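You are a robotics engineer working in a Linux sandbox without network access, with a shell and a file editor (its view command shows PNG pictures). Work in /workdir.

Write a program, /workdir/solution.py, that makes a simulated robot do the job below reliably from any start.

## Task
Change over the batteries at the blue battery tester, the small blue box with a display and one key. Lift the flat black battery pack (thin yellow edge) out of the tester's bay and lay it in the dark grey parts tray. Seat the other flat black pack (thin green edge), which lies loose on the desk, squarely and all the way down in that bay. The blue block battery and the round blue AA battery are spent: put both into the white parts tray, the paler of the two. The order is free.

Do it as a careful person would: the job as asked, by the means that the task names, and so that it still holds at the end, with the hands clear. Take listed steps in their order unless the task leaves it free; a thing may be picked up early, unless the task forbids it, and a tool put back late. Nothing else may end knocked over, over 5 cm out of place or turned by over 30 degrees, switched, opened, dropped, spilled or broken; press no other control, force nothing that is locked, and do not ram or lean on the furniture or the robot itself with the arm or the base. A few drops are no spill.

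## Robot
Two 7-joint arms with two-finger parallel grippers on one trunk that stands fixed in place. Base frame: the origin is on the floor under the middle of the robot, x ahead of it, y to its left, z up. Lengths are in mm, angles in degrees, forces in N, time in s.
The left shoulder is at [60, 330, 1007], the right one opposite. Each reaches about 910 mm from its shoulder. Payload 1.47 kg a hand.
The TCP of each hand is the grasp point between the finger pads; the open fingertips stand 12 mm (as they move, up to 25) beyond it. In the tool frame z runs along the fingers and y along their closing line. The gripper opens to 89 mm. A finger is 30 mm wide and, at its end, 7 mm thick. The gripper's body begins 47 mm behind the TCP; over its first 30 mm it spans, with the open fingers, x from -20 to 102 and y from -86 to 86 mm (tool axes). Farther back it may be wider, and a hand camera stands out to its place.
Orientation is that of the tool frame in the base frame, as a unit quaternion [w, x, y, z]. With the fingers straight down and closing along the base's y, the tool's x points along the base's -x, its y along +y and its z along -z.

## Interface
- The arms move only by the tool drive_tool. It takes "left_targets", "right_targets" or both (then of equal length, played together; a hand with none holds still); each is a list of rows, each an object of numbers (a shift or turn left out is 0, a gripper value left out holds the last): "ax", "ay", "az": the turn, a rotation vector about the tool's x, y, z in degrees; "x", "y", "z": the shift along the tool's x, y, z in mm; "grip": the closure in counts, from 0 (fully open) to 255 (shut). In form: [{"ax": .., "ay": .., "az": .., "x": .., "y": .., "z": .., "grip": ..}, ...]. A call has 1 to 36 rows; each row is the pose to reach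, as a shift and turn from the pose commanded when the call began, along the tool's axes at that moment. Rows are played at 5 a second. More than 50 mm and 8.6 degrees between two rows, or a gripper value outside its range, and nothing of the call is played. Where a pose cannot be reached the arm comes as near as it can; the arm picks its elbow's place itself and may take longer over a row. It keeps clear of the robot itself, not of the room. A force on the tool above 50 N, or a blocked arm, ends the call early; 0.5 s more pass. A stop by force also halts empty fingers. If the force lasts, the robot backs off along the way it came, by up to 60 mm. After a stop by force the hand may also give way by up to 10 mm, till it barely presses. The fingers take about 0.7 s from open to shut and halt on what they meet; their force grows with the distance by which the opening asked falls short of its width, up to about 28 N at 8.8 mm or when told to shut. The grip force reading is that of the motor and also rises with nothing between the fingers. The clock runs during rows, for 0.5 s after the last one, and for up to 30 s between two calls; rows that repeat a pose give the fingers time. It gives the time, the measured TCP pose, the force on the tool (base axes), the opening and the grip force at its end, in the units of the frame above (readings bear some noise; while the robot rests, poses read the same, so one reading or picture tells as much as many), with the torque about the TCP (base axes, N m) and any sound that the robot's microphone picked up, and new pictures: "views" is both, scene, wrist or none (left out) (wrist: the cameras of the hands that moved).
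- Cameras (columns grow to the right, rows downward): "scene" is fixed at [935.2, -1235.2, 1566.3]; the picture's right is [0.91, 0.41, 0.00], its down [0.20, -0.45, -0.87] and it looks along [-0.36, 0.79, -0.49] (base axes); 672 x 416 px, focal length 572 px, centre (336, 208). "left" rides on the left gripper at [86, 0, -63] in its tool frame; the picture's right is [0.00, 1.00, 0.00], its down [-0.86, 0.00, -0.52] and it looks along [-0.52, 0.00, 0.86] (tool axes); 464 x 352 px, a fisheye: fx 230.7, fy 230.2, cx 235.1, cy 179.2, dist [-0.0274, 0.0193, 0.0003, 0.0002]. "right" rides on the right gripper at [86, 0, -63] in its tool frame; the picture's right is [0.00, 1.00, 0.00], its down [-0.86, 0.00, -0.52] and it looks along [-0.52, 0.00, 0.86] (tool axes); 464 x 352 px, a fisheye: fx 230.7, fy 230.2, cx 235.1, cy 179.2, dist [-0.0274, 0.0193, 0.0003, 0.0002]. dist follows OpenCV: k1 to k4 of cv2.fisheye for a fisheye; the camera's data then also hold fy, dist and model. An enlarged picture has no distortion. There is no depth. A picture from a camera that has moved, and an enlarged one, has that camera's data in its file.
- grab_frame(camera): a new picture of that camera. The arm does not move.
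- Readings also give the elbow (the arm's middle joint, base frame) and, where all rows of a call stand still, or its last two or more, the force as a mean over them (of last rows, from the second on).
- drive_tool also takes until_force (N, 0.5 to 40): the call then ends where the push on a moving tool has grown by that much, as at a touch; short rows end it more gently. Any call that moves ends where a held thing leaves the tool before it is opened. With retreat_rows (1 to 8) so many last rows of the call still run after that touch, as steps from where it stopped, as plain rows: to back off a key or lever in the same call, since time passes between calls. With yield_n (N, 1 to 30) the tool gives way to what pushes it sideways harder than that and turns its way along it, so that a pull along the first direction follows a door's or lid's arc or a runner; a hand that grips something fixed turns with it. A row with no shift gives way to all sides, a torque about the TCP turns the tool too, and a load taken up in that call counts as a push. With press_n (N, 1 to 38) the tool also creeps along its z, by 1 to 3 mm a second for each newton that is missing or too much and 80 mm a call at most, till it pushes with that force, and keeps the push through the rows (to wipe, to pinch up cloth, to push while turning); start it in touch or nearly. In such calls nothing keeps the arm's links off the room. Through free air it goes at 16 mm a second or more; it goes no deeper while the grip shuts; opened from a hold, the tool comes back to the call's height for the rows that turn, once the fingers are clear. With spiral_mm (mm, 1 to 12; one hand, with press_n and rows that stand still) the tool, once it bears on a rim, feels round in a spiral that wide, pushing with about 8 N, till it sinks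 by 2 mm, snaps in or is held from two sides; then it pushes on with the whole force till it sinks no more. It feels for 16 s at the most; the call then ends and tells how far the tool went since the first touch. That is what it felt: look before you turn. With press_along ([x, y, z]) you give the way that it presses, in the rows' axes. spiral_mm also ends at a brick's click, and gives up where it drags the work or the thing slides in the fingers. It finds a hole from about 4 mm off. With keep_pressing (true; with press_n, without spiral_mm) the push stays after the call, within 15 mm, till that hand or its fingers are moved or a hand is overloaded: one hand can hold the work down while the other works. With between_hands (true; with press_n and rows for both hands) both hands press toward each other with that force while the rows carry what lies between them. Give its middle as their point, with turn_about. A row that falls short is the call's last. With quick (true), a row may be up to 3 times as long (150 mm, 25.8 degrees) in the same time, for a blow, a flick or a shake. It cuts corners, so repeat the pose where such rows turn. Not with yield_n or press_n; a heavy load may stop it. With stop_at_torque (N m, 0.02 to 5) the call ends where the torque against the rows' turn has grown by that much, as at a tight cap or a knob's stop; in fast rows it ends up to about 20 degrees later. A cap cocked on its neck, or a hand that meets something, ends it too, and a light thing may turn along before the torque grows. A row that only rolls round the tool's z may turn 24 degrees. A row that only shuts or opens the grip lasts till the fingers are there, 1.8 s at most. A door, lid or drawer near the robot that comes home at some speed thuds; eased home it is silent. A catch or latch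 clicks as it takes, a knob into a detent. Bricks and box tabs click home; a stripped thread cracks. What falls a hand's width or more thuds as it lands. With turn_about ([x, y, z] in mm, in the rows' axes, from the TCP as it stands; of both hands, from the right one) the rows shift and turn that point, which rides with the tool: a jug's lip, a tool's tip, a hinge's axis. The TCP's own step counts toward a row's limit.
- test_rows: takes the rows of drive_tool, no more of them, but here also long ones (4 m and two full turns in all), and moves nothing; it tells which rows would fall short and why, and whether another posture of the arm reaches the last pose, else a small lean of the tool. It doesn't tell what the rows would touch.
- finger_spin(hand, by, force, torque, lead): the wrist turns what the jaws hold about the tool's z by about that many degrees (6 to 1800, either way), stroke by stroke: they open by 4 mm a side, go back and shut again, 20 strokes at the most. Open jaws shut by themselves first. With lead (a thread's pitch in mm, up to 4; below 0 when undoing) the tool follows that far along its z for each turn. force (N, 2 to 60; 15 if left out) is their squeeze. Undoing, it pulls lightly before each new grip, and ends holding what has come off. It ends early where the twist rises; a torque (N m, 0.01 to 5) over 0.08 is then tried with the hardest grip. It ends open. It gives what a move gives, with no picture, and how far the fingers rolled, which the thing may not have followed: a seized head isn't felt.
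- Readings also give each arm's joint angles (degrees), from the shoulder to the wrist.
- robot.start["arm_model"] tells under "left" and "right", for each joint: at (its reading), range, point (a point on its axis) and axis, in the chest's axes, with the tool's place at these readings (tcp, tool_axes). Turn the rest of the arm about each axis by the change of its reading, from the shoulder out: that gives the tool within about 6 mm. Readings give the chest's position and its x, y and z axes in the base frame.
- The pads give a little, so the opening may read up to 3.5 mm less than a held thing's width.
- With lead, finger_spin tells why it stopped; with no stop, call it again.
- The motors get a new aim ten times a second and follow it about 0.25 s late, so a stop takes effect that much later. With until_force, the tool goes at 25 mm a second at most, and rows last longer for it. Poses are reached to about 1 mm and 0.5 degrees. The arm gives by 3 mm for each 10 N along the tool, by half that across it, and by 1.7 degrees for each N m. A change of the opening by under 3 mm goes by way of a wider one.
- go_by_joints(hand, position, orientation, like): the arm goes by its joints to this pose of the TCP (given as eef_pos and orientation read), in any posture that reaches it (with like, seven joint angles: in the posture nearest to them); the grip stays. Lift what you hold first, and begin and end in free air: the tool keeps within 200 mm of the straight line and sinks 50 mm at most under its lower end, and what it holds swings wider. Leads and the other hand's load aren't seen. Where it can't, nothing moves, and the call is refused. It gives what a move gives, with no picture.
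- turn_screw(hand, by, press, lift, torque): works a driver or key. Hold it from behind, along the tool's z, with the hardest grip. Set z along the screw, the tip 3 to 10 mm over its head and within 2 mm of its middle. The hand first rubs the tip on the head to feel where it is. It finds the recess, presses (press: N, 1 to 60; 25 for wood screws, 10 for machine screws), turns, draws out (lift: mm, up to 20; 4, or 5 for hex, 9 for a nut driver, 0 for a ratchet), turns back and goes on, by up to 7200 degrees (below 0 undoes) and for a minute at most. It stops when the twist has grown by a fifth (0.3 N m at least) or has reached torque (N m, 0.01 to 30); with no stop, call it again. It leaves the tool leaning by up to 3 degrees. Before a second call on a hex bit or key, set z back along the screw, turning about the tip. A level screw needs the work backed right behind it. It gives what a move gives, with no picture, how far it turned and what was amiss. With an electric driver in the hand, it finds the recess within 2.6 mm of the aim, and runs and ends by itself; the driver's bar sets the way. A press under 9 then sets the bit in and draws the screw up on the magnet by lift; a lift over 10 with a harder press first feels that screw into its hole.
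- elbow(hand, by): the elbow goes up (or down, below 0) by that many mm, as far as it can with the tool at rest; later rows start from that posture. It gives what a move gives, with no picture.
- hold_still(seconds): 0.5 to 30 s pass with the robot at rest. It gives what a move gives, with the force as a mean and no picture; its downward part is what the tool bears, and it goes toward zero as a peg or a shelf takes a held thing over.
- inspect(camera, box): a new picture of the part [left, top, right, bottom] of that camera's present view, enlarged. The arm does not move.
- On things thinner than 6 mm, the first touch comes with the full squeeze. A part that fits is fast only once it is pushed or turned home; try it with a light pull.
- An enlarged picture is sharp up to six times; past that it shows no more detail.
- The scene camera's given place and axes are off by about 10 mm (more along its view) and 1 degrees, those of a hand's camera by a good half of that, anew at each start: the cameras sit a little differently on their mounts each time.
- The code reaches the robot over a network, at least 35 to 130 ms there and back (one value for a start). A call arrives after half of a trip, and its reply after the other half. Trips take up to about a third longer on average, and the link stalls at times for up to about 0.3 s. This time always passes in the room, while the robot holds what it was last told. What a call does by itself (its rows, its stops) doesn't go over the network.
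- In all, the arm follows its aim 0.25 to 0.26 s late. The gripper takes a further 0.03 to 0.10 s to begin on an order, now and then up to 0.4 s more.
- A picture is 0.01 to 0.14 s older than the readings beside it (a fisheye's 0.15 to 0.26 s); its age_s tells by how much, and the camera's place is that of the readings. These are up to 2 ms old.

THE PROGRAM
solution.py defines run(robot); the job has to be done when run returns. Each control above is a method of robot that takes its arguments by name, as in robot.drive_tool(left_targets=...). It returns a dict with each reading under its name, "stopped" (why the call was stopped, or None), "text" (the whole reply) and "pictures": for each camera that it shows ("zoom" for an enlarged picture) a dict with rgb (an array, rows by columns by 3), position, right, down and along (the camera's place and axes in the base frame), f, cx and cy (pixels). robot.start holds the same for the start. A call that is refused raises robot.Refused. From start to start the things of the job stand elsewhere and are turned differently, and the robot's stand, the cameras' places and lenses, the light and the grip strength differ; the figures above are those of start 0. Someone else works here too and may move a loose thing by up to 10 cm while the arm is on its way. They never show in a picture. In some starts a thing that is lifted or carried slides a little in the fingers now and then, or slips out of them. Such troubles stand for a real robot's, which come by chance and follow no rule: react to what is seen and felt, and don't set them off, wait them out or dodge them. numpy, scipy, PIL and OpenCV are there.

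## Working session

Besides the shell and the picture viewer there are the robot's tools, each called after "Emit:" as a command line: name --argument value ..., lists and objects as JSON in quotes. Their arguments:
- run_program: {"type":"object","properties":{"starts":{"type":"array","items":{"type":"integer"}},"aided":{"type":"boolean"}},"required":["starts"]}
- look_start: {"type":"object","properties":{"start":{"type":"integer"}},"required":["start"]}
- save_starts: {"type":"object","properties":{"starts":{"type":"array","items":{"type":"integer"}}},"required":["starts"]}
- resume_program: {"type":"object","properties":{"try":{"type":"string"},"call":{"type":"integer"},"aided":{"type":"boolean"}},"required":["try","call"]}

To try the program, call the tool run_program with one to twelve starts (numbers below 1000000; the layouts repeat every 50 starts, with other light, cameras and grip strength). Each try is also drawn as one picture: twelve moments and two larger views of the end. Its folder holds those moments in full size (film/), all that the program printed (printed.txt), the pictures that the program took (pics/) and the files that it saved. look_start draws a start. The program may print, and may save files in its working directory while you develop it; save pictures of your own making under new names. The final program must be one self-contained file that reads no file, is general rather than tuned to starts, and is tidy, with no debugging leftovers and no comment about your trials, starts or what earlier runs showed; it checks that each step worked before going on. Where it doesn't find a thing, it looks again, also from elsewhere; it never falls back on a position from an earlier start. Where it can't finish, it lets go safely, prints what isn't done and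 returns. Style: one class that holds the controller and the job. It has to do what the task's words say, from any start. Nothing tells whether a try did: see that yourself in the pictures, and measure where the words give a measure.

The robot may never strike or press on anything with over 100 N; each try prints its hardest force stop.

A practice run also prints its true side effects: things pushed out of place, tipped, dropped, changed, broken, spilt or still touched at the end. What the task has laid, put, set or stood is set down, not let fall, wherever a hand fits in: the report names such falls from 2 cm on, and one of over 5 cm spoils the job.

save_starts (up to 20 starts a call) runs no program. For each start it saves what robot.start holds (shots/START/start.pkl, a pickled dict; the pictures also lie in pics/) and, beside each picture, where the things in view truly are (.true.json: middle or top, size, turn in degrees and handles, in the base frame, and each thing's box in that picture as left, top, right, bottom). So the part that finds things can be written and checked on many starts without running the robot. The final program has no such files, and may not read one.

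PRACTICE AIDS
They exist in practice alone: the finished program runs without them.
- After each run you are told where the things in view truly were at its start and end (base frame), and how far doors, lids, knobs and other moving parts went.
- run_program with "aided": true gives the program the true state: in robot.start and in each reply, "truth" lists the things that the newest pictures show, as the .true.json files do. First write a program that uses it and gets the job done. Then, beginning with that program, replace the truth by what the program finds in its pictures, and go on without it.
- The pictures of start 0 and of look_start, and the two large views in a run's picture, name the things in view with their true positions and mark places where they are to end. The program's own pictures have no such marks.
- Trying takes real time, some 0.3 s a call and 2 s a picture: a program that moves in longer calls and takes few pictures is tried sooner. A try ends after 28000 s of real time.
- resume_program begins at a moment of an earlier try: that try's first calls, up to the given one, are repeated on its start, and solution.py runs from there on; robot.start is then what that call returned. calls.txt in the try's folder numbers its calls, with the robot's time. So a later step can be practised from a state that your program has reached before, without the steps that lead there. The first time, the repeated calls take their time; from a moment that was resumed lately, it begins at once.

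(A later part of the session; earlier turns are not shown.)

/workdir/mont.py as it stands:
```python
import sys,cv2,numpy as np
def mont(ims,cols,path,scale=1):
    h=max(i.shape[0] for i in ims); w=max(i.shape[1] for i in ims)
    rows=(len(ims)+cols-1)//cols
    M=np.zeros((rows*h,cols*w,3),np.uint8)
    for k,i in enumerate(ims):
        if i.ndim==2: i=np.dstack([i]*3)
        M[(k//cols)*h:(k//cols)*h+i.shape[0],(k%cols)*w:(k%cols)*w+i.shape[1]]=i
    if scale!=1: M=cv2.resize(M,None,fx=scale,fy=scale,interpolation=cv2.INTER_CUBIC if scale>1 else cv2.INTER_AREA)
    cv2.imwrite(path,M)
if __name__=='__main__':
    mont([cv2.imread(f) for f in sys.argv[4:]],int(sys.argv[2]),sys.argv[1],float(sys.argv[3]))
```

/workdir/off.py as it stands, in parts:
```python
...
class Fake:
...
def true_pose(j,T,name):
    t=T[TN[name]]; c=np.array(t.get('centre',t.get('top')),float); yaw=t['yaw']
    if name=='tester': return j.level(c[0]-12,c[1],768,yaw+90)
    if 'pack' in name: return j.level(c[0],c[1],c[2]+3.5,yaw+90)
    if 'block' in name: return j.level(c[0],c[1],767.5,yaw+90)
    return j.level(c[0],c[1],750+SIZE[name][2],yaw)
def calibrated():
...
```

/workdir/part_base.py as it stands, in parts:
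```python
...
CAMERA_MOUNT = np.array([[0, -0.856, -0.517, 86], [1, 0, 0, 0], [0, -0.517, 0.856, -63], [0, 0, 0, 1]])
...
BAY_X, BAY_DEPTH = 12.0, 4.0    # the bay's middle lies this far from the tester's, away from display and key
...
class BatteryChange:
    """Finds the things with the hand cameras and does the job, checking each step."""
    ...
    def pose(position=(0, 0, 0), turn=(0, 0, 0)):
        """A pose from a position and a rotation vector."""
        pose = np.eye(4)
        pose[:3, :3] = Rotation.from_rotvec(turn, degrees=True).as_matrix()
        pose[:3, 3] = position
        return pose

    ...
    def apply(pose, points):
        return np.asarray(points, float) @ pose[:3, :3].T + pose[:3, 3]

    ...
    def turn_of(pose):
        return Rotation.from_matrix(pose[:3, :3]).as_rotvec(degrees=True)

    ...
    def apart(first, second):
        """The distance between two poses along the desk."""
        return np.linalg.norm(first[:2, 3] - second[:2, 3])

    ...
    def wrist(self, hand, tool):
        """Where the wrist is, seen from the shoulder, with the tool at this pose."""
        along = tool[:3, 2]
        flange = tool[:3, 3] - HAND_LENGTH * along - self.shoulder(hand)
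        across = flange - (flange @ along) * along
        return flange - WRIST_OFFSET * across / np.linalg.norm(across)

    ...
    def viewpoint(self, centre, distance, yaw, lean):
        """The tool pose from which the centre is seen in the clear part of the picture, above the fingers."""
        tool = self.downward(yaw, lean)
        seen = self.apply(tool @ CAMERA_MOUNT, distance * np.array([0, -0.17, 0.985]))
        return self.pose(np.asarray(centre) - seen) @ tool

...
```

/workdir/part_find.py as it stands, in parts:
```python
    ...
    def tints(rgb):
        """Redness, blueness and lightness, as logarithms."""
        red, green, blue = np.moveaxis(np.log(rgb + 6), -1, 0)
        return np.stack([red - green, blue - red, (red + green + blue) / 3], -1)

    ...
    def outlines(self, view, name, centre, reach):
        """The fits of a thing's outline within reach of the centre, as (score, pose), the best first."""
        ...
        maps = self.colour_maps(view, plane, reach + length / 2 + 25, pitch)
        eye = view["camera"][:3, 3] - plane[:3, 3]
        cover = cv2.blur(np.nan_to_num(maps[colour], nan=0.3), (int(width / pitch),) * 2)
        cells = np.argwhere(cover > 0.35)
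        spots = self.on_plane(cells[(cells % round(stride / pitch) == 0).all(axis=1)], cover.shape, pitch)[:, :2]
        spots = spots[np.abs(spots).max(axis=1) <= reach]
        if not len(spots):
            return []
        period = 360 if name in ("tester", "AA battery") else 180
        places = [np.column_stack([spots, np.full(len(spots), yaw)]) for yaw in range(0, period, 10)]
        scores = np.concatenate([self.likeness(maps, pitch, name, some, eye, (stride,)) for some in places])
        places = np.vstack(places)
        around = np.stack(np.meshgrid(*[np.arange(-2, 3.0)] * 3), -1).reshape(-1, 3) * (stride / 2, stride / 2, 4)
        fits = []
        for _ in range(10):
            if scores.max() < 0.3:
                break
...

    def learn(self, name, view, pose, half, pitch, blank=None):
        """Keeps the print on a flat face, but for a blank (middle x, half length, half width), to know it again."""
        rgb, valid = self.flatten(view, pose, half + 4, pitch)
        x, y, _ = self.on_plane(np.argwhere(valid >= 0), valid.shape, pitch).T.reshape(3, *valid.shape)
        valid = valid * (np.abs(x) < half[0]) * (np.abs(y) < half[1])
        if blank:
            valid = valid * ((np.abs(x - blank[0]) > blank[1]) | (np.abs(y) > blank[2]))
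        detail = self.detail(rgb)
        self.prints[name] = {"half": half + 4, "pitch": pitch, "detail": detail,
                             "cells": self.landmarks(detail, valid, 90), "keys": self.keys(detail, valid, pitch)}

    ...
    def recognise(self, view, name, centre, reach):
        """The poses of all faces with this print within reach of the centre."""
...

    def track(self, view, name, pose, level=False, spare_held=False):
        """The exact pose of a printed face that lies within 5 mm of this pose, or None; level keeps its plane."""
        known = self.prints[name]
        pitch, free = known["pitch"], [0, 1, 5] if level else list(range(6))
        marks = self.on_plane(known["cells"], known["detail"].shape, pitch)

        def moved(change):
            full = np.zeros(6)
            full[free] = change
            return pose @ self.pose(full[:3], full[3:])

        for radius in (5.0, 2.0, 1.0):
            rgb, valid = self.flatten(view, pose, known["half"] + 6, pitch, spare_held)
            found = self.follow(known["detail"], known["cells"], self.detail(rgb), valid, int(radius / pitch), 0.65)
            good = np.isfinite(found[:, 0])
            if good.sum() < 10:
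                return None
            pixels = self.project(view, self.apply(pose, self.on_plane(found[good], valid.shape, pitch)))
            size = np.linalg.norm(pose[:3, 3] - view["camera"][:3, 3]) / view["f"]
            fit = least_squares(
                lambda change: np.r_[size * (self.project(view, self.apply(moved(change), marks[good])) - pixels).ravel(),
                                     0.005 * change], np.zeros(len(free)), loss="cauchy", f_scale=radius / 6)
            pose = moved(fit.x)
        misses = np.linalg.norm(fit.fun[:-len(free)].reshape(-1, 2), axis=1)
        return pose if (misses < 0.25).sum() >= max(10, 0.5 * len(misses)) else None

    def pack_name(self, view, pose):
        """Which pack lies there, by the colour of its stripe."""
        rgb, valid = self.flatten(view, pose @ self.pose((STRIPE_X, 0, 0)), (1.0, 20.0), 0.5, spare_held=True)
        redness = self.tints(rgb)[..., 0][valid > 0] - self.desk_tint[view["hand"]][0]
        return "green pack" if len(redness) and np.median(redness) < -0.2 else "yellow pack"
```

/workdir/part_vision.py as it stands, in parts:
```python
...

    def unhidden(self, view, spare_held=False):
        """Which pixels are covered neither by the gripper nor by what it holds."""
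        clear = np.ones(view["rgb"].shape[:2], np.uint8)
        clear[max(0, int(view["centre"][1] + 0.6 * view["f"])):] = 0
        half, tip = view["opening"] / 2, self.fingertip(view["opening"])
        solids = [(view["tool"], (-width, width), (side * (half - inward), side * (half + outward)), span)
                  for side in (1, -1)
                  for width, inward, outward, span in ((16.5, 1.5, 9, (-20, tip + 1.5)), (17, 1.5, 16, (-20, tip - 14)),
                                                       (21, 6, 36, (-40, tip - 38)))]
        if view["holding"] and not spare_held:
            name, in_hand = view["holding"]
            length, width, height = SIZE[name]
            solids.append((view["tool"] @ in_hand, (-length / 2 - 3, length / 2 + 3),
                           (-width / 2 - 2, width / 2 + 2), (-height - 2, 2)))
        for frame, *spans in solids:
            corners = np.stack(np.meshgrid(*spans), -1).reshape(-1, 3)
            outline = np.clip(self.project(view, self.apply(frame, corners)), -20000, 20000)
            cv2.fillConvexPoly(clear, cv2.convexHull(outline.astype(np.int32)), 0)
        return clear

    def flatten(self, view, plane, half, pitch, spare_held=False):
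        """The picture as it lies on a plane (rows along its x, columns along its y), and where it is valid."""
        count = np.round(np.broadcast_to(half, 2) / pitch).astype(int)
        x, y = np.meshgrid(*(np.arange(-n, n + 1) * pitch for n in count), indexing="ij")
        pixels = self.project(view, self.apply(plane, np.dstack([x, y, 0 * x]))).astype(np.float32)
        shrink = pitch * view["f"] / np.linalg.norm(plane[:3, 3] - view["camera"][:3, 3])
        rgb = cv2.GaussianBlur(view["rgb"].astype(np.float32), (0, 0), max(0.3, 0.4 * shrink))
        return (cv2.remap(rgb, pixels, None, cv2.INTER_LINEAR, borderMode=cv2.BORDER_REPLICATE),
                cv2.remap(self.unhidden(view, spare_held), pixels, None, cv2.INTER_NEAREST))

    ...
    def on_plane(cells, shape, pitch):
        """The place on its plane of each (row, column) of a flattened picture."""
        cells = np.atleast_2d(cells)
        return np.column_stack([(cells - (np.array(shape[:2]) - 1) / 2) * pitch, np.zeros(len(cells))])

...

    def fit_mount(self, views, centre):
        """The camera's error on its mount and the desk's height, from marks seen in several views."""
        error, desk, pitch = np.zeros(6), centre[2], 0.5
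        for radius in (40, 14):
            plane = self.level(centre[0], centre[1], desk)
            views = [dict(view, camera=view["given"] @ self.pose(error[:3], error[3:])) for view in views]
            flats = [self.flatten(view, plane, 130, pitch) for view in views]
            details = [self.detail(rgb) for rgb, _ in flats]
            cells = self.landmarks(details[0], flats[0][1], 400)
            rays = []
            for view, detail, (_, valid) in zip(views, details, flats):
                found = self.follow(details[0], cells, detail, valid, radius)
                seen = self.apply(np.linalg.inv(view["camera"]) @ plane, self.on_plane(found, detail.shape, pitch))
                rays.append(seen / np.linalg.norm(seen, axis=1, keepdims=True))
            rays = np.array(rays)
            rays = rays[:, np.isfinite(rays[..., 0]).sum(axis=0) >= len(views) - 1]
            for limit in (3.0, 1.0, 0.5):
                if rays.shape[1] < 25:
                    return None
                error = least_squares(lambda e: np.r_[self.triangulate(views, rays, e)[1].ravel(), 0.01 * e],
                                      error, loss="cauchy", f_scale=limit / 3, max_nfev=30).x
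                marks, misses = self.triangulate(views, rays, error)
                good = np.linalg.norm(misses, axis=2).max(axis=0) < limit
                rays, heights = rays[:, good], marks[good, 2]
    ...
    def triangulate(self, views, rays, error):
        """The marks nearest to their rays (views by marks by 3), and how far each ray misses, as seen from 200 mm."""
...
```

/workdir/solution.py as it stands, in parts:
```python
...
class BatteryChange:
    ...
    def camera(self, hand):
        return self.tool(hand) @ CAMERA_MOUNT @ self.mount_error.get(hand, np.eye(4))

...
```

View /workdir/v/a.png

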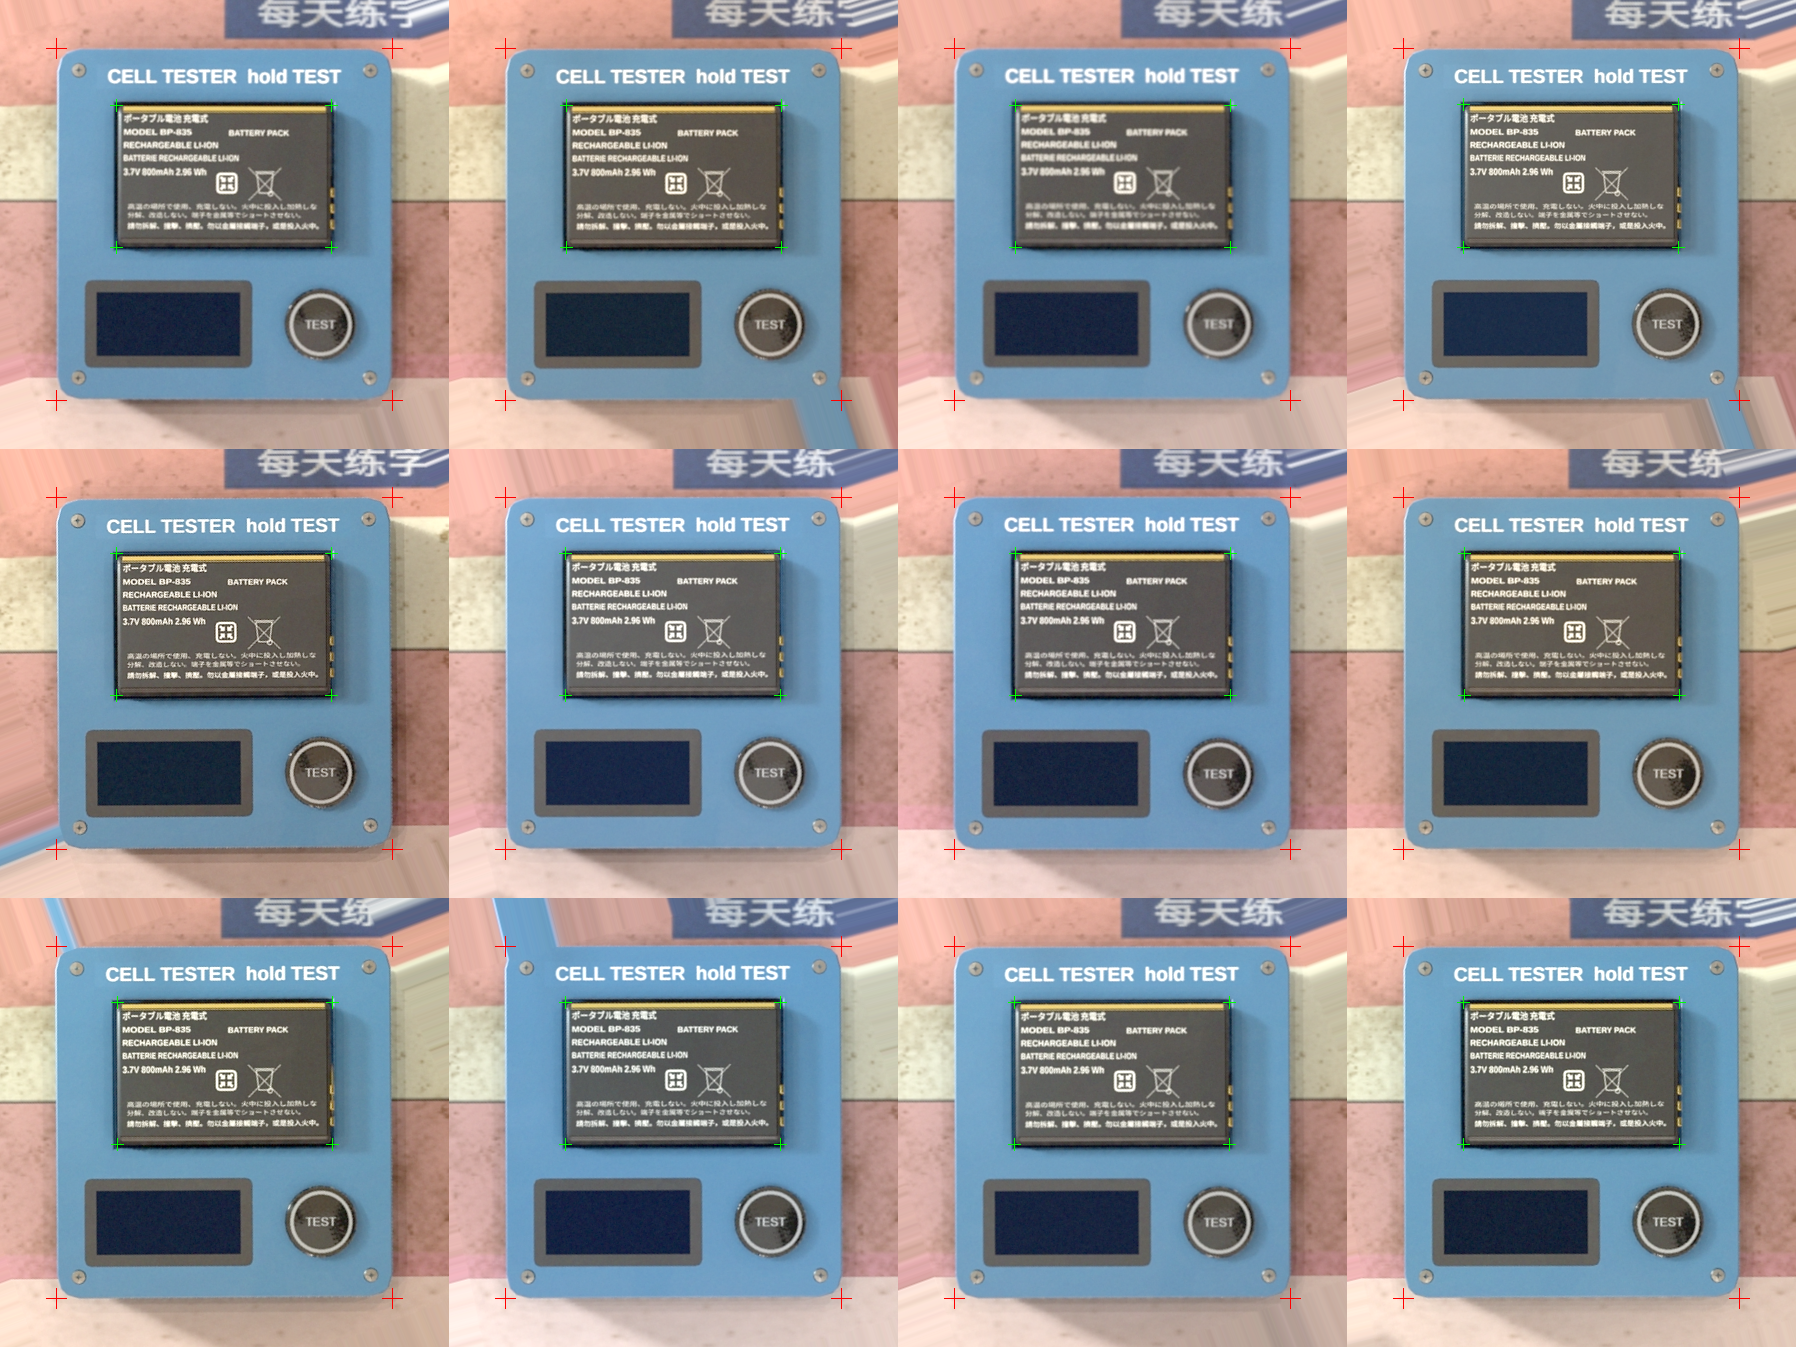

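```bash
cd /workdir && cat > t5.py <<'E'
from off import *
j=BatteryChange(Fake(1))
rng=np.random.default_rng(0)
def sim(V,n=40,pos=.1,rot=.05):
    c=np.array([680,-140,750.]); out=[]
    tools=[j.viewpoint(c+(dx,dy,0),d,yaw+18,lean) for dx,dy,d,yaw,lean in V]
    print('reach',[int(np.linalg.norm(j.wrist('right',t))) for t in tools],'z',[int(t[2,3]-750) for t in tools])
    M=c+np.c_[rng.uniform(-85,85,(60,2)),np.zeros(60)]
    for _ in range(n):
        views=[];rays=[]
        for t in tools:
            cam=t@CAMERA_MOUNT; s=j.apply(np.linalg.inv(cam),M); r=s/np.linalg.norm(s,axis=1,keepdims=True)+rng.normal(0,.0005,s.shape)
            r[(s[:,1]/s[:,2]>.6)|(np.abs(s[:,0]/s[:,2])>1.1)|(s[:,1]/s[:,2]<-.85)]=np.nan
            rays.append(r/np.linalg.norm(r,axis=1,keepdims=True)); views.append({'given':t@j.pose(rng.normal(0,pos,3),rng.normal(0,rot,3))@CAMERA_MOUNT})
        rays=np.array(rays); rays=rays[:,np.isfinite(rays[...,0]).sum(0)>=len(V)-2]
        e=least_squares(lambda e:np.r_[j.triangulate(views,rays,e)[1].ravel(),.01*e],np.zeros(6)).x
        E=CAMERA_MOUNT@j.pose(e[:3],e[3:])@np.linalg.inv(CAMERA_MOUNT)
        out.append(np.r_[j.apply(E,(0,0,20))-(0,0,20),j.turn_of(E),np.median(j.triangulate(views,rays,e)[0][:,2])-750])
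    print(rays.shape[1],np.std(out,0))
sim([(0,0,230,0,18),(0,0,210,55,15),(0,0,300,0,35),(0,0,210,-55,15),(0,0,170,0,28)])
sim([(0,0,230,0,18),(-60,50,210,55,15),(0,0,300,0,40),(-60,-50,210,-55,15),(0,0,170,0,28)])
sim([(0,0,230,0,18),(0,90,220,0,15),(-20,0,210,65,15),(0,0,260,0,48),(-20,0,210,-65,15),(0,-90,220,0,15),(-40,0,200,0,2)])
sim([(0,0,230,0,18),(0,100,220,0,15),(-20,0,210,70,35),(0,0,260,0,50),(-20,0,210,-70,35),(0,-100,220,0,15),(-70,0,220,0,0)])
sim([(0,0,230,0,18),(0,110,220,10,15),(-20,0,210,80,30),(0,0,230,0,50),(-20,0,210,-80,30),(0,-110,220,-10,15),(-70,0,220,0,0),(0,0,330,0,25)])
E
python3 t5.py
```

```text
reach [461, 528, 351, 525, 399] z [143, 125, 190, 125, 72]
60 [0.36 1.02 0.65 0.44 0.1  1.08 0.51]
reach [461, 480, 316, 451, 399] z [143, 125, 180, 125, 72]
60 [0.59 0.31 0.51 0.11 0.11 0.28 0.59]
reach [461, 510, 526, 287, 525, 460, 519] z [143, 135, 125, 126, 125, 135, 122]
60 [0.3  0.23 0.4  0.1  0.14 0.07 0.37]
reach [461, 514, 519, 280, 515, 458, 516] z [143, 135, 103, 121, 103, 135, 141]
60 [0.38 0.18 0.31 0.08 0.16 0.06 0.24]
reach [461, 518, 556, 299, 553, 455, 516, 437] z [143, 135, 109, 95, 109, 135, 141, 235]
60 [0.26 0.18 0.31 0.08 0.09 0.07 0.22]
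```

```bash
cd /workdir
cat > t4.py <<'E'
from off import *
for n,j,D in calibrated():
    v=D['close'][1]; Q=true_pose(j,v['truth'],'tester'); T=j.outlines(v,'tester',Q[:2,3]+(5,-8),20)[0][1]
    Y=T@j.pose((BAY_X,0,3)); j.learn('pack',v,Y,np.array([17,25.5]),.2)
    L=[(v,Y)]
    for k in (2,3):
        v=D['close'][k]; G=true_pose(j,v['truth'],'green pack')
        L+=[(v,P) for P in j.recognise(v,'pack',G[:3,3],20) if j.apart(P,G)<20][:1]
    if n in (103,91,88,72):
      for v,P in L:
        f,ok=j.flatten(v,P@j.pose((15,0,0)),(4,20),.5); t=np.median(j.tints(f),axis=1); t-=t[0]
        print(n,t[6:,0],t[6:,1])
import pickle
s=pickle.load(open('shots/1/start.pkl','rb')); print(s['arm_model']['right']['range'],s['arm_model']['left']['range'])
print(pickle.load(open('runs/009_start91/data.pkl','rb'))['test'])
E
python3 t4.py; cat e3.py | head -70
```

```text
103 [ 0.    0.    0.02  0.11  0.18  0.18  0.17  0.2  -0.22 -0.38 -0.52] [-0.   -0.   -0.06 -0.45 -0.84 -0.89 -0.81 -0.61  0.45  0.7   0.89]
103 [-0.03 -0.11 -0.19 -0.22 -0.21 -0.17 -0.11 -0.03  0.04  0.09  0.12] [ 0.01  0.03  0.05  0.09  0.09  0.07  0.02 -0.04 -0.09 -0.13 -0.15]
103 [ 0.   -0.   -0.04 -0.22 -0.4  -0.43 -0.3   0.03  0.12  0.13  0.13] [ 0.    0.01  0.05  0.17  0.25  0.26  0.15 -0.08 -0.13 -0.13 -0.13]
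72 [-0.    0.    0.01  0.1   0.17  0.18  0.18  0.21 -0.11 -0.37 -0.52] [ 0.01  0.01 -0.01 -0.33 -0.75 -0.88 -0.83 -0.79  0.29  0.7   0.89]
72 [-0.01 -0.05 -0.13 -0.21 -0.22 -0.19 -0.13 -0.05  0.04  0.1   0.13] [-0.03 -0.03 -0.04 -0.03 -0.03 -0.03 -0.07 -0.13 -0.18 -0.2  -0.19]
72 [ 0.01  0.01 -0.01 -0.1  -0.32 -0.43 -0.36 -0.05  0.2   0.18  0.15] [ 0.01  0.    0.02  0.01  0.09  0.16  0.1  -0.13 -0.27 -0.21 -0.17]
88 [ 0.   -0.    0.01  0.09  0.16  0.17  0.16  0.19 -0.09 -0.35 -0.54] [-0.    0.   -0.01 -0.32 -0.76 -0.86 -0.78 -0.63  0.25  0.67  0.92]
88 [-0.   -0.01 -0.04 -0.09 -0.12 -0.12 -0.09 -0.03  0.04  0.11  0.15] [-0.05 -0.08 -0.13 -0.14 -0.1  -0.05 -0.07 -0.14 -0.22 -0.24 -0.24]
88 [ 0.01  0.    0.01 -0.04 -0.17 -0.26 -0.21  0.02  0.16  0.18  0.18] [-0.02 -0.01 -0.02 -0.09 -0.05  0.01 -0.02 -0.19 -0.22 -0.22 -0.22]
91 [-0.    0.    0.    0.04  0.14  0.18  0.17  0.18 -0.05 -0.32 -0.51] [ 0.01  0.01  0.01 -0.16 -0.63 -0.88 -0.86 -0.78  0.17  0.62  0.88]
91 [-0.01 -0.04 -0.09 -0.16 -0.2  -0.18 -0.13 -0.06  0.03  0.09  0.13] [-0.01 -0.   -0.   -0.    0.01  0.   -0.03 -0.09 -0.13 -0.16 -0.18]
91 [-0.   -0.   -0.01 -0.06 -0.22 -0.35 -0.34 -0.08  0.12  0.14  0.14] [ 0.02  0.02  0.03  0.02  0.06  0.11  0.1  -0.07 -0.14 -0.16 -0.16]
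[[-175.0, 175.0], [-116.0, 118.0], [-175.0, 175.0], [-3.0, 181.0], [-175.0, 175.0], [-95.0, 178.0], [-175.0, 175.0]] [[-175.0, 175.0], [-116.0, 118.0], [-175.0, 175.0], [-3.0, 181.0], [-175.0, 175.0], [-95.0, 178.0], [-175.0, 175.0]]
{'stopped': None, 'text': 'right hand would fall short: row 2 (row 2: the arm is stretched; short by 555.0 mm and 126.0 degrees; no clear posture reaches the last pose from here)', 'right hand would fall short': 'row 2 (row 2: the arm is stretched; short by 555.0 mm and 126.0 degrees; no clear posture reaches the last pose from here)', 'truth': [{'name': 'yellow-edged battery pack', 'centre': [732.0, -150.0, 767.0], 'size': [53.0, 35.0, 7.0], 'yaw': -90.0, 'tilt': 0, 'foot_top_z': [764.0, 771.0]}, {'name': 'grey parts tray', 'top': [548.0, -164.0, 751.0], 'size': [100.0, 70.0], 'yaw': -8.0}, {'name': 'green-edged battery pack', 'centre': [450.0, -258.0, 753.0], 'size': [53.0, 35.0, 7.0], 'yaw': 117.0, 'tilt': 0, 'foot_top_z': [750.0, 757.0]}, {'name': 'battery tester bay', 'top': [732.0, -150.0, 764.0], 'size': [55.0, 37.0], 'yaw': -90.0}, {'name': 'block battery', 'centre': [616.0, 150.0, 759.0], 'size': [26.0, 18.0, 48.0], 'yaw': -90.0, 'tilt': 90, 'foot_top_z': [750.0, 767.0]}, {'name': 'white parts tray', 'top': [458.0, 12.0, 751.0], 'size': [100.0, 70.0], 'yaw': -179.0}, {'name': 'aa battery', 'centre': [635.0, -43.0, 757.0], 'size': [50.0, 14.0, 15.0], 'yaw': -17.0, 'tilt': 0, 'foot_top_z': [750.0, 764.0]}, {'name': 'parts tray', 'centre': [548.0, -164.0, 758.0], 'size': [110.0, 80.0, 16.0], 'yaw': -8.0, 'tilt': 0, 'foot_top_z': [750.0, 766.0]}, {'name': 'test key', 'centre': [695.0, -174.0, 768.0], 'handles': [[695.0, -174.0, 769.0]], 'moves': 'slides', 'axis': [0.0, 0.0, -1.0], 'now': -0.0, 'shut_open': [0.0, 2.0]}, {'name': 'parts tray',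 'centre': [458.0, 12.0, 758.0], 'size': [110.0, 80.0, 16.0], 'yaw': -179.0, 'tilt': 0, 'foot_top_z': [750.0, 766.0]}, {'name': 'battery tester', 'centre': [720.0, -150.0, 759.0], 'size': [84.0, 88.0, 18.0], 'yaw': -90.0, 'tilt': 0, 'foot_top_z': [750.0, 768.0]}, {'name': 'pair of tweezers', 'centre': [732.0, 1.0, 755.0], 'size': [114.0, 3.0, 10.0], 'yaw': -134.0, 'tilt': 0, 'foot_top_z': [750.0, 760.0]}, {'name': 'tweezer leg', 'centre': [728.0, -12.0, 755.0], 'moves': 'turns', 'axis': [0.0, 0.0, 1.0], 'pivot': [693.0, -41.0, 755.0], 'now': -0.0, 'shut_open': [0.0, 4.0]}, {'name': 'red circuit board', 'centre': [715.0, -370.0, 753.0], 'size': [64.0, 42.0, 6.0], 'yaw': -90.0, 'tilt': 0, 'foot_top_z': [750.0, 756.0]}, {'name': 'inner frame', 'centre': [793.0, 7.0, 757.0], 'size': [125.0, 64.0, 14.0], 'yaw': -123.0, 'tilt': 0, 'foot_top_z': [750.0, 765.0]}, {'name': 'swivel cap', 'centre': [779.0, 49.0, 758.0], 'moves': 'turns', 'axis': [-0.87, -0.49, 0.03], 'pivot': [780.0, 49.0, 758.0], 'now': -0.0, 'shut_open': [0.0, 360.0]}], 'pictures': {}}
def run(robot):
    x=X(robot); h='right'
    b=np.array(x.T['battery tester bay']['top'])
    goj(x,'left',[420,520,1030],ori(28,0))
    goj(x,h,[620,-130,950],ori(0,15))
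    c0=np.array([b[0]-90,b[1]-30,750])
    for yaw,lean,hh in [(0,25,110),(0,25,200),(50,20,110),(-40,30,110),(0,40,90),(80,20,150),(0,25,110),(0,30,60),(-20,20,130),(20,35,130)]:
        R=ori(yaw,lean); cam=R@[86,0,-63]; al=R@[-.517,0,.856]
        p=c0-al*(hh+100)-cam
        x.move(h,p,R); x.note(robot.hold_still(seconds=1.0)); x.say(h,'rest'); c=x.grab(h); u=proj(c,c0)
        x.zoom(h,[u[0]-110,u[1]-130,u[0]+110,u[1]+90])
    R=ori(0,33); w=58
    def at(z,w): return np.array([b[0],b[1],z])-R@[-15,0,tip(w)]
    goj(x,h,at(768,53)+[-30,0,80],R)
    x.move(h,at(768,53)+[0,0,12],R,grip=(88.9-w)/.351,hold=2)
    x.zoom(h,[160,100,310,250])
    x.move(h,at(768,53)+[0,0,-5],R,step=1,until_force=2)
    print('touch',x.pose(h)[0]-at(768,w))
    x.move(h,x.pose(h)[0]-R[:,2]*(tip(53)-tip(w))+[0,0,.3],R,hold=1)
    x.grip(h,255); x.say(h); x.zoom(h,[160,100,310,250])
    x.move(h,x.pose(h)[0]+[0,0,10],R,step=3,hold=2); x.zoom(h,[160,100,310,250])
    x.move(h,x.pose(h)[0]+[-70,0,30],R,hold=2); x.zoom(h,[160,100,310,250]); x.zoom(h,[135,20,335,220])
    print(x.last['right_gripper_width'],x.T['yellow-edged battery pack'])
    x.save()
```

```bash
cd /workdir && cat > part_base.py <<'E'
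"""Battery change-over at the cell tester (lengths in mm, angles in degrees, poses 4 x 4)."""
import cv2
import numpy as np
from scipy.optimize import least_squares
from scipy.spatial.transform import Rotation

# The robot.
SIDE = {"left": 1, "right": -1}
UPPER_ARM, FOREARM, WRIST_OFFSET, HAND_LENGTH = 297.7, 351.2, 76.0, 247.0
WRIST_NEAREST, WRIST_FARTHEST = 230.0, 637.0    # from the shoulder, with the elbow neither folded nor straight
FULL_OPENING = 89.0
CAMERA_MOUNT = np.array([[0, -0.856, -0.517, 86], [1, 0, 0, 0], [0, -0.517, 0.856, -63], [0, 0, 0, 1]])

# The things. Each has its origin in the middle of its top; the fingers close best along its y.
SIZE = {"tester": (88, 84, 18), "grey tray": (110, 80, 16), "white tray": (110, 80, 16),
        "yellow pack": (35, 53, 7), "green pack": (35, 53, 7), "block battery": (48, 26, 17.5),
        "AA battery": (50, 14.3, 14.3)}
BAY_X, BAY_DEPTH = 12.0, 4.0        # the bay lies this far from the tester's middle, away from display and key
KEY, KEY_SIZE = (-25, -24, 3), (20, 20, 3)
STRIPE_X = 16.0                     # a pack's coloured stripe runs along its edge on this side
TRAY_WALL, TRAY_FLOOR = 5.0, 1.0

# The job: where each thing goes, how far from a tray's middle it may lie, and how deep it is gripped.
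GOAL = {"block battery": "white tray", "AA battery": "white tray", "yellow pack": "grey tray", "green pack": "tester"}
SLOTS = {"block battery": (-19, 19), "AA battery": (-23, 23, -28, 28), "yellow pack": (0,)}
GRIP_DEPTH = {"block battery": 14.0, "AA battery": 12.8, "yellow pack": 4.0, "green pack": 4.0}
PLAY = 8.0              # the fingers stand this much wider than what they take or leave
HOVER = 50.0            # height of the last look before a grip
CARRY_HEIGHT = 32.0     # things travel just above the trays and the tester
FREE_HEIGHT = 120.0     # from here up the arm may swing by its joints

# Looking. The desk's height is only guessed for the first pictures and then measured.
DESK_GUESS = 750.0
CALIBRATION_SPOTS = ((680, 140), (620, 40), (720, 240))
CALIBRATION_VIEWS = (((0, 0, 0), 230, 0, 18), ((0, 100, 0), 220, 0, 15), ((-20, 0, 0), 210, 70, 30),
                     ((0, 0, 0), 280, 0, 38), ((-20, 0, 0), 210, -70, 30), ((0, -100, 0), 220, 0, 15),
                     ((-70, 0, 0), 220, 0, 0))      # aim beside the spot, distance, yaw, lean
SURVEYS = (((620, 330), (620, 0), (620, -330)),
           ((480, -480), (480, -160), (480, 160), (480, 480)),
           ((760, 480), (760, 160), (760, -160), (760, -480)))

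# What a thing looks like from above: the colour, length, width and middle (x) of its outline, the height of the
# walls that add to it, and marks (colour, how much of it, weight, points).
TRAY_OUTLINE = ("grey", 110, 80, 0, 16, [("blue", 0, 0.5, [(x, y) for x in (-45, 0, 45) for y in (-32, 32)])])
PACK_OUTLINE = ("black", 35, 53, 0, 7, [("black", 1, 0.3, [(x, y) for x in (-8, 0, 8) for y in (-16, 0, 16)])])
OUTLINE = {
    "tester": ("blue", 88, 84, 0, 15, [("blue", 0, 0.5, [(x, y) for x in (-1, 12, 25) for y in (-20, 0, 20)]),
                                       ("blue", 1, 0.3, [(-10, -20), (-10, 0), (-10, 20), (-26, -8), (32.5, 0)])]),
    "grey tray": TRAY_OUTLINE, "white tray": TRAY_OUTLINE, "yellow pack": PACK_OUTLINE, "green pack": PACK_OUTLINE,
    "block battery": ("small blue", 44.5, 26, 0, 17.5, [("small blue", 1, 0.5, [(0, 0), (12, 0), (-12, 0)])]),
    "AA battery": ("small blue", 39, 14.3, 5, 0, [("grey", 1, 0.15, [(-20, 0), (-20, 3), (-20, -3)])])}
SHADE = {"grey tray": (-1.5, -0.04), "white tray": (-0.04, 1.0)}    # lightness beside the desk's
PRINT = {"tester": "panel", "yellow pack": "label", "green pack": "label"}
LEAST_LIKENESS = 0.5
PATCH = 11              # half the side of a matched patch, in cells


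class BatteryChange:
    """Finds the things with the hand cameras and does the job; a step that fails raises RuntimeError."""

    def __init__(self, robot):
        self.robot = robot
        self.troubles = (RuntimeError, robot.Refused)
        self.readings = robot.start
        self.at_rest = False
        self.desk = DESK_GUESS
        self.mount_error, self.desk_tint = {}, {}
        self.prints, self.things = {}, {}
        self.holding = {"left": None, "right": None}    # name, its pose in the tool's frame, width between the pads
        self.seat_in_tester = self.pose((BAY_X, 0, SIZE["green pack"][2] - BAY_DEPTH))

    # ---------------------------------------------------------------- geometry

    @staticmethod
    def pose(position=(0, 0, 0), turn=None):
        """A pose from a position and a rotation vector."""
        pose = np.eye(4)
        pose[:3, 3] = position
        if turn is not None:
            pose[:3, :3] = cv2.Rodrigues(np.radians(turn))[0]
        return pose

    @staticmethod
    def apply(pose, points):
        return np.asarray(points, float) @ pose[:3, :3].T + pose[:3, 3]

    @staticmethod
    def turn_of(pose):
        return Rotation.from_matrix(pose[:3, :3]).as_rotvec(degrees=True)

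    @staticmethod
    def yaw_of(pose):
        return np.degrees(np.arctan2(pose[1, 0], pose[0, 0]))

    @staticmethod
    def tilt_of(pose):
        return np.degrees(np.arccos(np.clip(pose[2, 2], -1, 1)))

    @staticmethod
    def wrap(angle):
        return (angle + 180) % 360 - 180

    @staticmethod
    def apart(first, second):
        """The distance between two poses along the desk."""
        return np.linalg.norm(first[:2, 3] - second[:2, 3])

    def alike(self, first, second, distance, angle):
        step = np.linalg.inv(first) @ second
        return np.linalg.norm(step[:3, 3]) < distance and np.linalg.norm(self.turn_of(step)) < angle

    def outside(self, pose, size, points):
        """How far the points lie outside a thing's outline; below 0 within it."""
        beyond = np.abs(self.apply(np.linalg.inv(pose), points)[..., :2]) - np.array(size[:2]) / 2
        return np.linalg.norm(np.maximum(beyond, 0), axis=-1) + np.minimum(beyond.max(axis=-1), 0)

    def level(self, x, y, z, yaw=0.0):
        return self.pose((x, y, z), (0, 0, yaw))

    def raised(self, pose, by):
        return self.pose((0, 0, by)) @ pose

    def downward(self, yaw, lean):
        """The tool pointing down, its camera on the side given by yaw, the fingers leaning that way."""
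        return self.pose(turn=(0, 0, yaw)) @ self.pose(turn=(180, 0, 0)) @ self.pose(turn=(0, lean, 0))

    def line(self, start, end, stride):
        """Poses along a straight line, the end included."""
        shift, turn = end[:3, 3] - start[:3, 3], self.turn_of(np.linalg.inv(start) @ end)
        count = int(max(1, np.ceil(np.linalg.norm(shift) / stride), np.ceil(np.linalg.norm(turn) / 7)))
        return [self.pose(shift * k / count) @ start @ self.pose(turn=turn * k / count) for k in range(1, count + 1)]

    # ---------------------------------------------------------------- what the arms can do

    @staticmethod
    def fingertip(opening):
        """How far the fingertips stand beyond the TCP; they swing on links 55 mm long."""
        return np.sqrt(55.0 ** 2 - (opening / 2 - 9.0) ** 2) - 30.0

    def shoulder(self, hand):
        return np.array(self.robot.start["chest position"]) + self.robot.start["arm_model"][hand]["point"][0]

    def bearing(self, hand, pose):
        dx, dy = pose[:2, 3] - self.shoulder(hand)[:2]
        return np.degrees(np.arctan2(dy, dx))

    def twist(self, hand, tool):
        """The tool's yaw relative to the arm's direction; the last joint ends near +-175."""
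        return self.wrap(self.yaw_of(tool) - self.bearing(hand, tool))

    def wrist(self, hand, tool):
        """Where the wrist is, seen from the shoulder, with the tool at this pose."""
        along = tool[:3, 2]
        flange = tool[:3, 3] - HAND_LENGTH * along - self.shoulder(hand)
        across = flange - (flange @ along) * along
        return flange - WRIST_OFFSET * across / np.linalg.norm(across)

    def posture(self, hand, tool):
        """Rough joint angles for this pose with the elbow up."""
        wrist = self.wrist(hand, tool)
        span = np.clip(np.linalg.norm(wrist), 100, WRIST_FARTHEST)
        rise = np.degrees(np.arcsin(np.clip(wrist[2] / span, -1, 1)))
        upper = np.degrees(np.arccos((span ** 2 + UPPER_ARM ** 2 - FOREARM ** 2) / (2 * span * UPPER_ARM)))
        bend = np.degrees(np.arccos((span ** 2 - UPPER_ARM ** 2 - FOREARM ** 2) / (2 * UPPER_ARM * FOREARM)))
        outward = np.degrees(np.arcsin(tool[:2, 2] @ wrist[:2] / np.linalg.norm(wrist[:2])))
        second, fourth = 80 - rise - upper, bend + 23
        sign = np.sign(self.robot.start["arm_model"][hand]["axis"][0][2])
        return [float(angle) for angle in (sign * self.bearing(hand, tool), second, 0, fourth, 0,
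                                           180 - second - fourth - outward, -sign * self.twist(hand, tool))]

    def strain(self, hand, tool):
        """How awkward this pose is for the arm; inf near the end of its reach or of a joint."""
        span, twist = np.linalg.norm(self.wrist(hand, tool)), abs(self.twist(hand, tool))
        if not WRIST_NEAREST < span < WRIST_FARTHEST or twist > 155:
            return np.inf
        bend = self.posture(hand, tool)[5]
        if bend < 22:
            return np.inf
        return max(span - 610, 0) / 15 + max(330 - span, 0) / 50 + max(40 - bend, 0) / 10 + (twist / 130) ** 2

    def within_reach(self, hand, tool):
        """The pose, drawn in toward the shoulder as far as the arm needs."""
        wrist = self.wrist(hand, tool)
        excess = max(np.linalg.norm(wrist) - WRIST_FARTHEST + 15, 0)
        return self.pose((*(-excess * wrist[:2] / np.linalg.norm(wrist[:2])), 0)) @ tool

    def route(self, hand, start, end):
        """Poses from one tool pose to another within the arm's range, turning on the way or at a stop; or None."""
        turn = self.twist(hand, end) + self.bearing(hand, end) - self.twist(hand, start) - self.bearing(hand, start)
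        shift = end[:3, 3] - start[:3, 3]
        tilt = self.turn_of((self.pose(turn=(0, 0, turn)) @ start).T @ end)

        def at(gone, turned):
            pose = self.pose(turn=(0, 0, turn * turned)) @ start @ self.pose(turn=tilt * turned)
            pose[:3, 3] = start[:3, 3] + shift * gone
            return pose

        for stops in ([], [(1, 0)], [(0, 1)], [(0.5, 0), (0.5, 1)]):
            corners, poses = np.array([(0, 0), *stops, (1, 1)], float), []
            for first, second in zip(corners, corners[1:]):
                gone, turned = second - first
                count = 1 + int(max(gone * np.linalg.norm(shift) / 25, turned * (abs(turn) + np.linalg.norm(tilt)) / 7))
                poses += [at(*share) for share in np.linspace(first, second, count + 1)[1:]]
            if all(self.strain(hand, pose) < np.inf for pose in poses[1:]):
                return poses
        return None

    # ---------------------------------------------------------------- moving

    def tool(self, hand):
        w, x, y, z = self.readings[hand + "_orientation"]
        return self.pose(self.readings[hand + "_eef_pos"], Rotation.from_quat([x, y, z, w]).as_rotvec(degrees=True))

    def opening(self, hand):
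        return self.readings[hand + "_gripper_width"]

    def drive(self, hand, poses, opening=None, **options):
        """Plays the poses as rows; returns why the robot stopped early, or None."""
        self.at_rest = False
        for first in range(0, len(poses), 24):
            origin = np.linalg.inv(self.tool(hand))
            rows = []
            for pose in poses[first:first + 24]:
                step = origin @ pose
                row = dict(zip(("x", "y", "z", "ax", "ay", "az"), map(float, (*step[:3, 3], *self.turn_of(step)))))
                if opening is not None:
                    row["grip"] = float(np.clip(255 * (1 - opening / FULL_OPENING), 0, 255))
                rows.append(row)
            self.readings = self.robot.drive_tool(**{hand + "_targets": rows}, **options)
            if self.readings["stopped"]:
                return self.readings["stopped"]
        return None

    def travel(self, hand, poses, opening=None):
        """Plays the poses and checks that the tool has come to the last one."""
        stopped = self.drive(hand, poses + poses[-1:], opening)
        if stopped or not self.alike(self.tool(hand), poses[-1], 4, 3):
            raise RuntimeError(stopped or f"the {hand} arm fell short")

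    def move(self, hand, target, opening=None, stride=30.0):
        self.travel(hand, self.line(self.tool(hand), target, stride), opening)

    def settle(self, hand, target):
        """A short move, repeated till the tool stands exactly there."""
        for _ in range(3):
            self.move(hand, target, stride=8.0)
            if self.alike(self.tool(hand), target, 0.3, 0.5):
                return

    def set_fingers(self, hand, opening):
        self.travel(hand, [self.tool(hand)] * 4, opening)

    def lower(self, hand, drop, slowly=12.0, force=2.0):
        """Sinks by so much, slowly over the last part, till the tool touches; tells whether it did."""
        start, brisk = self.tool(hand), max(drop - slowly, 0)
        depths = np.r_[np.arange(5, brisk, 5), np.arange(max(brisk, 1), drop, 1), drop]
        return self.drive(hand, [self.raised(start, -depth) for depth in depths], until_force=force) is not None

    def rise(self, hand):
        """Lifts the empty hand clear of all things and opens it."""
        tool = self.tool(hand)
        height = tool[2, 3] - self.desk
        if height < 60:
            self.drive(hand, self.line(tool, self.raised(tool, 65 - height), 15))
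        if height < FREE_HEIGHT - 30 or self.opening(hand) < FULL_OPENING - 5:
            free = self.within_reach(hand, self.raised(tool, max(FREE_HEIGHT - height, 0)))
            self.drive(hand, self.line(self.tool(hand), free, 25) + [free], FULL_OPENING)

    def swing(self, hand, target):
        """Takes the empty hand to a pose in free air by the arm's joints."""
        self.rise(hand)
        x, y, z, w = Rotation.from_matrix(target[:3, :3]).as_quat()
        self.at_rest = False
        self.readings = self.robot.go_by_joints(
            hand=hand, position=target[:3, 3].tolist(), orientation=[float(v) for v in (w, x, y, z)],
            like=self.posture(hand, target))
        if self.readings["stopped"]:
            raise RuntimeError(self.readings["stopped"])

    def park(self, hand):
        rest = self.pose((400, 530 * SIDE[hand], self.desk + 280)) @ self.downward(30 * SIDE[hand], 0)
        if not self.alike(self.tool(hand), rest, 20, 10):
            self.swing(hand, rest)

    def reach_out(self, hand, target):
        """Swings one hand to a pose, the other being out of its way; if need be by way of its own resting place."""
        self.park("left" if hand == "right" else "right")
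        try:
            self.swing(hand, target)
        except self.robot.Refused:
            self.park(hand)
            self.swing(hand, target)

    # ---------------------------------------------------------------- pictures

    def viewpoint(self, centre, distance, yaw, lean):
        """The tool pose from which the centre is seen in the clear part of the picture, above the fingers."""
        tool = self.downward(yaw, lean)
        seen = self.apply(tool @ CAMERA_MOUNT, distance * np.array([0, -0.17, 0.985]))
        return self.pose(np.asarray(centre) - seen) @ tool

    def go_over(self, centre, distance, skew=0.0, hands=SIDE):
        """Brings the best placed hand's camera over a place, as nearly straight above as it can; returns the hand."""
        options = []
        for hand in hands:
            for lean in range(0, 55, 3):
                tool = self.viewpoint(centre, distance, self.bearing(hand, self.pose(centre)) + skew, lean)
                near = self.within_reach(hand, tool)
                cost = self.strain(hand, near) + abs(lean - 21) / 10 + self.apart(near, tool) / 10
                options.append((cost + self.apart(self.tool(hand), near) / 600, hand, near))
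        _, hand, tool = min(options, key=lambda option: option[0])
        if not self.alike(self.tool(hand), tool, 15, 5):
            self.reach_out(hand, tool)
        return hand

    def look(self, hand, centre, radius):
        """An enlarged picture of this part of the desk, taken at rest."""
        if not self.at_rest:
            self.readings, self.at_rest = self.robot.hold_still(seconds=0.7), True
        lens, mount_error = self.robot.start["pictures"][hand], self.mount_error.get(hand, np.eye(4))
        x, y, z = self.apply(np.linalg.inv(self.tool(hand) @ CAMERA_MOUNT @ mount_error), centre)
        off_axis = np.hypot(x, y) + 1e-6
        middle = np.array([lens["cx"], lens["cy"]]) + lens["f"] * np.arctan2(off_axis, z) * np.array([x, y]) / off_axis
        half = np.clip(lens["f"] * np.arctan(radius / np.linalg.norm([x, y, z])), 35, 170)
        middle = np.clip(middle, half, np.array(lens["rgb"].shape[1::-1]) - half)
        box = [int(round(v)) for v in (*(middle - half), *(middle + half))]
        picture = self.robot.inspect(camera=hand, box=box)["pictures"]["zoom"]
        given = np.eye(4)
        given[:3] = np.column_stack([picture[key] for key in ("right", "down", "along", "position")])
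        return {"hand": hand, "rgb": picture["rgb"], "f": picture["f"], "given": given, "camera": given @ mount_error,
                "centre": np.array([picture["cx"], picture["cy"]]), "tool": self.tool(hand),
                "opening": self.opening(hand), "holding": self.holding[hand]}
E
python3 - <<'E'
s=open('/workdir/part_vision.py').read()
s=s.replace('def unhidden(self, view, spare_held=False):','def unhidden(self, view):').replace('if view["holding"] and not spare_held:\n            name, in_hand = view["holding"]','if view["holding"]:\n            name, in_hand, _ = view["holding"]')
s=s.replace('def flatten(self, view, plane, half, pitch, spare_held=False):','def flatten(self, view, plane, half, pitch):').replace('self.unhidden(view, spare_held)','self.unhidden(view)')
s=s.replace('''>= len(views) - 1]''','''>= len(views) - 2]''')
s=s.replace('''    def fit_mount(self''','''    def calibrate(self, hand):
        """Measures how a hand's camera sits, the desk's height and the desk's colour in that camera."""
        for x, y in CALIBRATION_SPOTS:
            centre, views = np.array([x, y * SIDE[hand], self.desk]), []
            try:
                for aim, distance, yaw, lean in CALIBRATION_VIEWS:
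                    self.reach_out(hand, self.viewpoint(centre + aim, distance, yaw - 18 * SIDE[hand], lean))
                    views.append(self.look(hand, centre, 110))
            except self.troubles as trouble:
                print(f"Calibrating the {hand} camera: {trouble}")
                continue
            fit = self.fit_mount(views, centre)
            if fit is not None:
                self.mount_error[hand], desk = fit
                self.desk += (desk - self.desk) / len(self.mount_error)
                front = self.level(590, 100 * SIDE[hand], self.desk)
                view = self.look(self.go_over(front[:3, 3], 380, hands=[hand]), front[:3, 3], 240)
                rgb, valid = self.flatten(view, front, (80, 220), 2.0)
                self.desk_tint[hand] = np.median(self.tints(rgb)[valid > 0], axis=0)
                return
        raise RuntimeError(f"the {hand} camera finds no marks on the desk")

    def fit_mount(self''')
open('/workdir/part_vision.py','w').write(s)
s=open('/workdir/part_find.py').read()
s=s.replace('''    def learn(self, name, view, pose, half, pitch, blank=None):
        """Keeps the print on a flat face, but for a blank (middle x, half length, half width), to know it again."""
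        rgb, valid = self.flatten(view, pose, half + 4, pitch)
        x, y, _ = self.on_plane(np.argwhere(valid >= 0), valid.shape, pitch).T.reshape(3, *valid.shape)
        valid = valid * (np.abs(x) < half[0]) * (np.abs(y) < half[1])
        if blank:
            valid = valid * ((np.abs(x - blank[0]) > blank[1]) | (np.abs(y) > blank[2]))
        detail = self.detail(rgb)
        self.prints[name] = {"half": half + 4, "pitch": pitch, "detail": detail,
''','''    def learn(self, name, view, pose, size, pitch, blanks=()):
        """Keeps the print on a flat face, but for blanks (middle, size), to know it again."""
        half = np.array(size[:2]) / 2 + 3
        rgb, valid = self.flatten(view, pose, half, pitch)
        points = self.on_plane(np.argwhere(valid >= 0), valid.shape, pitch).reshape(*valid.shape, 3)
        valid = valid * (self.outside(np.eye(4), size, points) < -0.8)
        for middle, blank in blanks:
            valid = valid * (self.outside(self.pose(middle), blank, points) > 0)
        detail = self.detail(rgb)
        self.prints[name] = {"half": half, "pitch": pitch, "detail": detail,
''')
s=s.replace('''    def track(self, view, name, pose, level=False, spare_held=False):
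        """The exact pose of a printed face that lies within 5 mm of this pose, or None; level keeps its plane."""
        known = self.prints[name]
        pitch, free = known["pitch"], [0, 1, 5] if level else list(range(6))''','''    def track(self, view, name, pose):
        """The exact pose of a printed face that lies within 5 mm of this pose, or None. The panel stays level."""
        known = self.prints[name]
        pitch, free = known["pitch"], [0, 1, 2, 5] if name == "panel" else list(range(6))''').replace('known["half"] + 6, pitch, spare_held)','known["half"] + 6, pitch)')
a=s.index('    def pack_name')
s=s[:a]+'''    def pack_name(self, view, pose):
        """Which pack lies there, by how warm the colour of its stripe is beside that of its label."""
        stripe, label = (np.median(self.tints(self.flatten(view, pose @ self.pose((x, 0, 0)), (0.5, 20), 0.5)[0]),
                                   axis=(0, 1)) for x in (STRIPE_X, 0))
        return "yellow pack" if (stripe - label) @ (2, -1, 0) > 0.15 else "green pack"

    def read_print(self, view, name, expected, reach):
        """The exact pose of the tester or a pack, if the view shows its print within reach of where it is expected."""
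        pose = self.track(view, PRINT[name], expected)
        poses = [pose] if pose is not None else self.recognise(view, PRINT[name], expected[:3, 3], reach)
        return next((pose for pose in poses if name == "tester" or self.pack_name(view, pose) == name), None)
'''
open('/workdir/part_find.py','w').write(s)
E
cat > /workdir/part_job.py <<'E'

    # ---------------------------------------------------------------- keeping track of the things

    def taken(self, name, pose):
        """Whether another thing of the same shape is known to lie there."""
        return any(other != name and SIZE[other] == SIZE[name] and self.apart(pose, known) < 20
                   for other, known in self.things.items())

    def locate(self, view, name, reach, exactly=True):
        """Notes where the thing is if the view shows it within reach of its last place; tells whether it does."""
        expected, pose = self.things[name], None
        if PRINT.get(name) in self.prints:
            pose = self.read_print(view, name, expected, reach)
            if pose is None and exactly and name != "yellow pack":
                return False
        if pose is None:
            poses = [pose for _, pose in self.outlines(view, name, expected[:2, 3], reach) if not self.taken(name, pose)]
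            if not poses:
                return False
            pose = poses[0]
            if name not in ("tester", "AA battery") and pose[:2, 0] @ expected[:2, 0] < 0:
                pose = pose @ self.pose(turn=(0, 0, 180))
        self.things[name] = self.level(*pose[:3, 3], self.yaw_of(pose)) if self.tilt_of(pose) < 4 else pose
        return True

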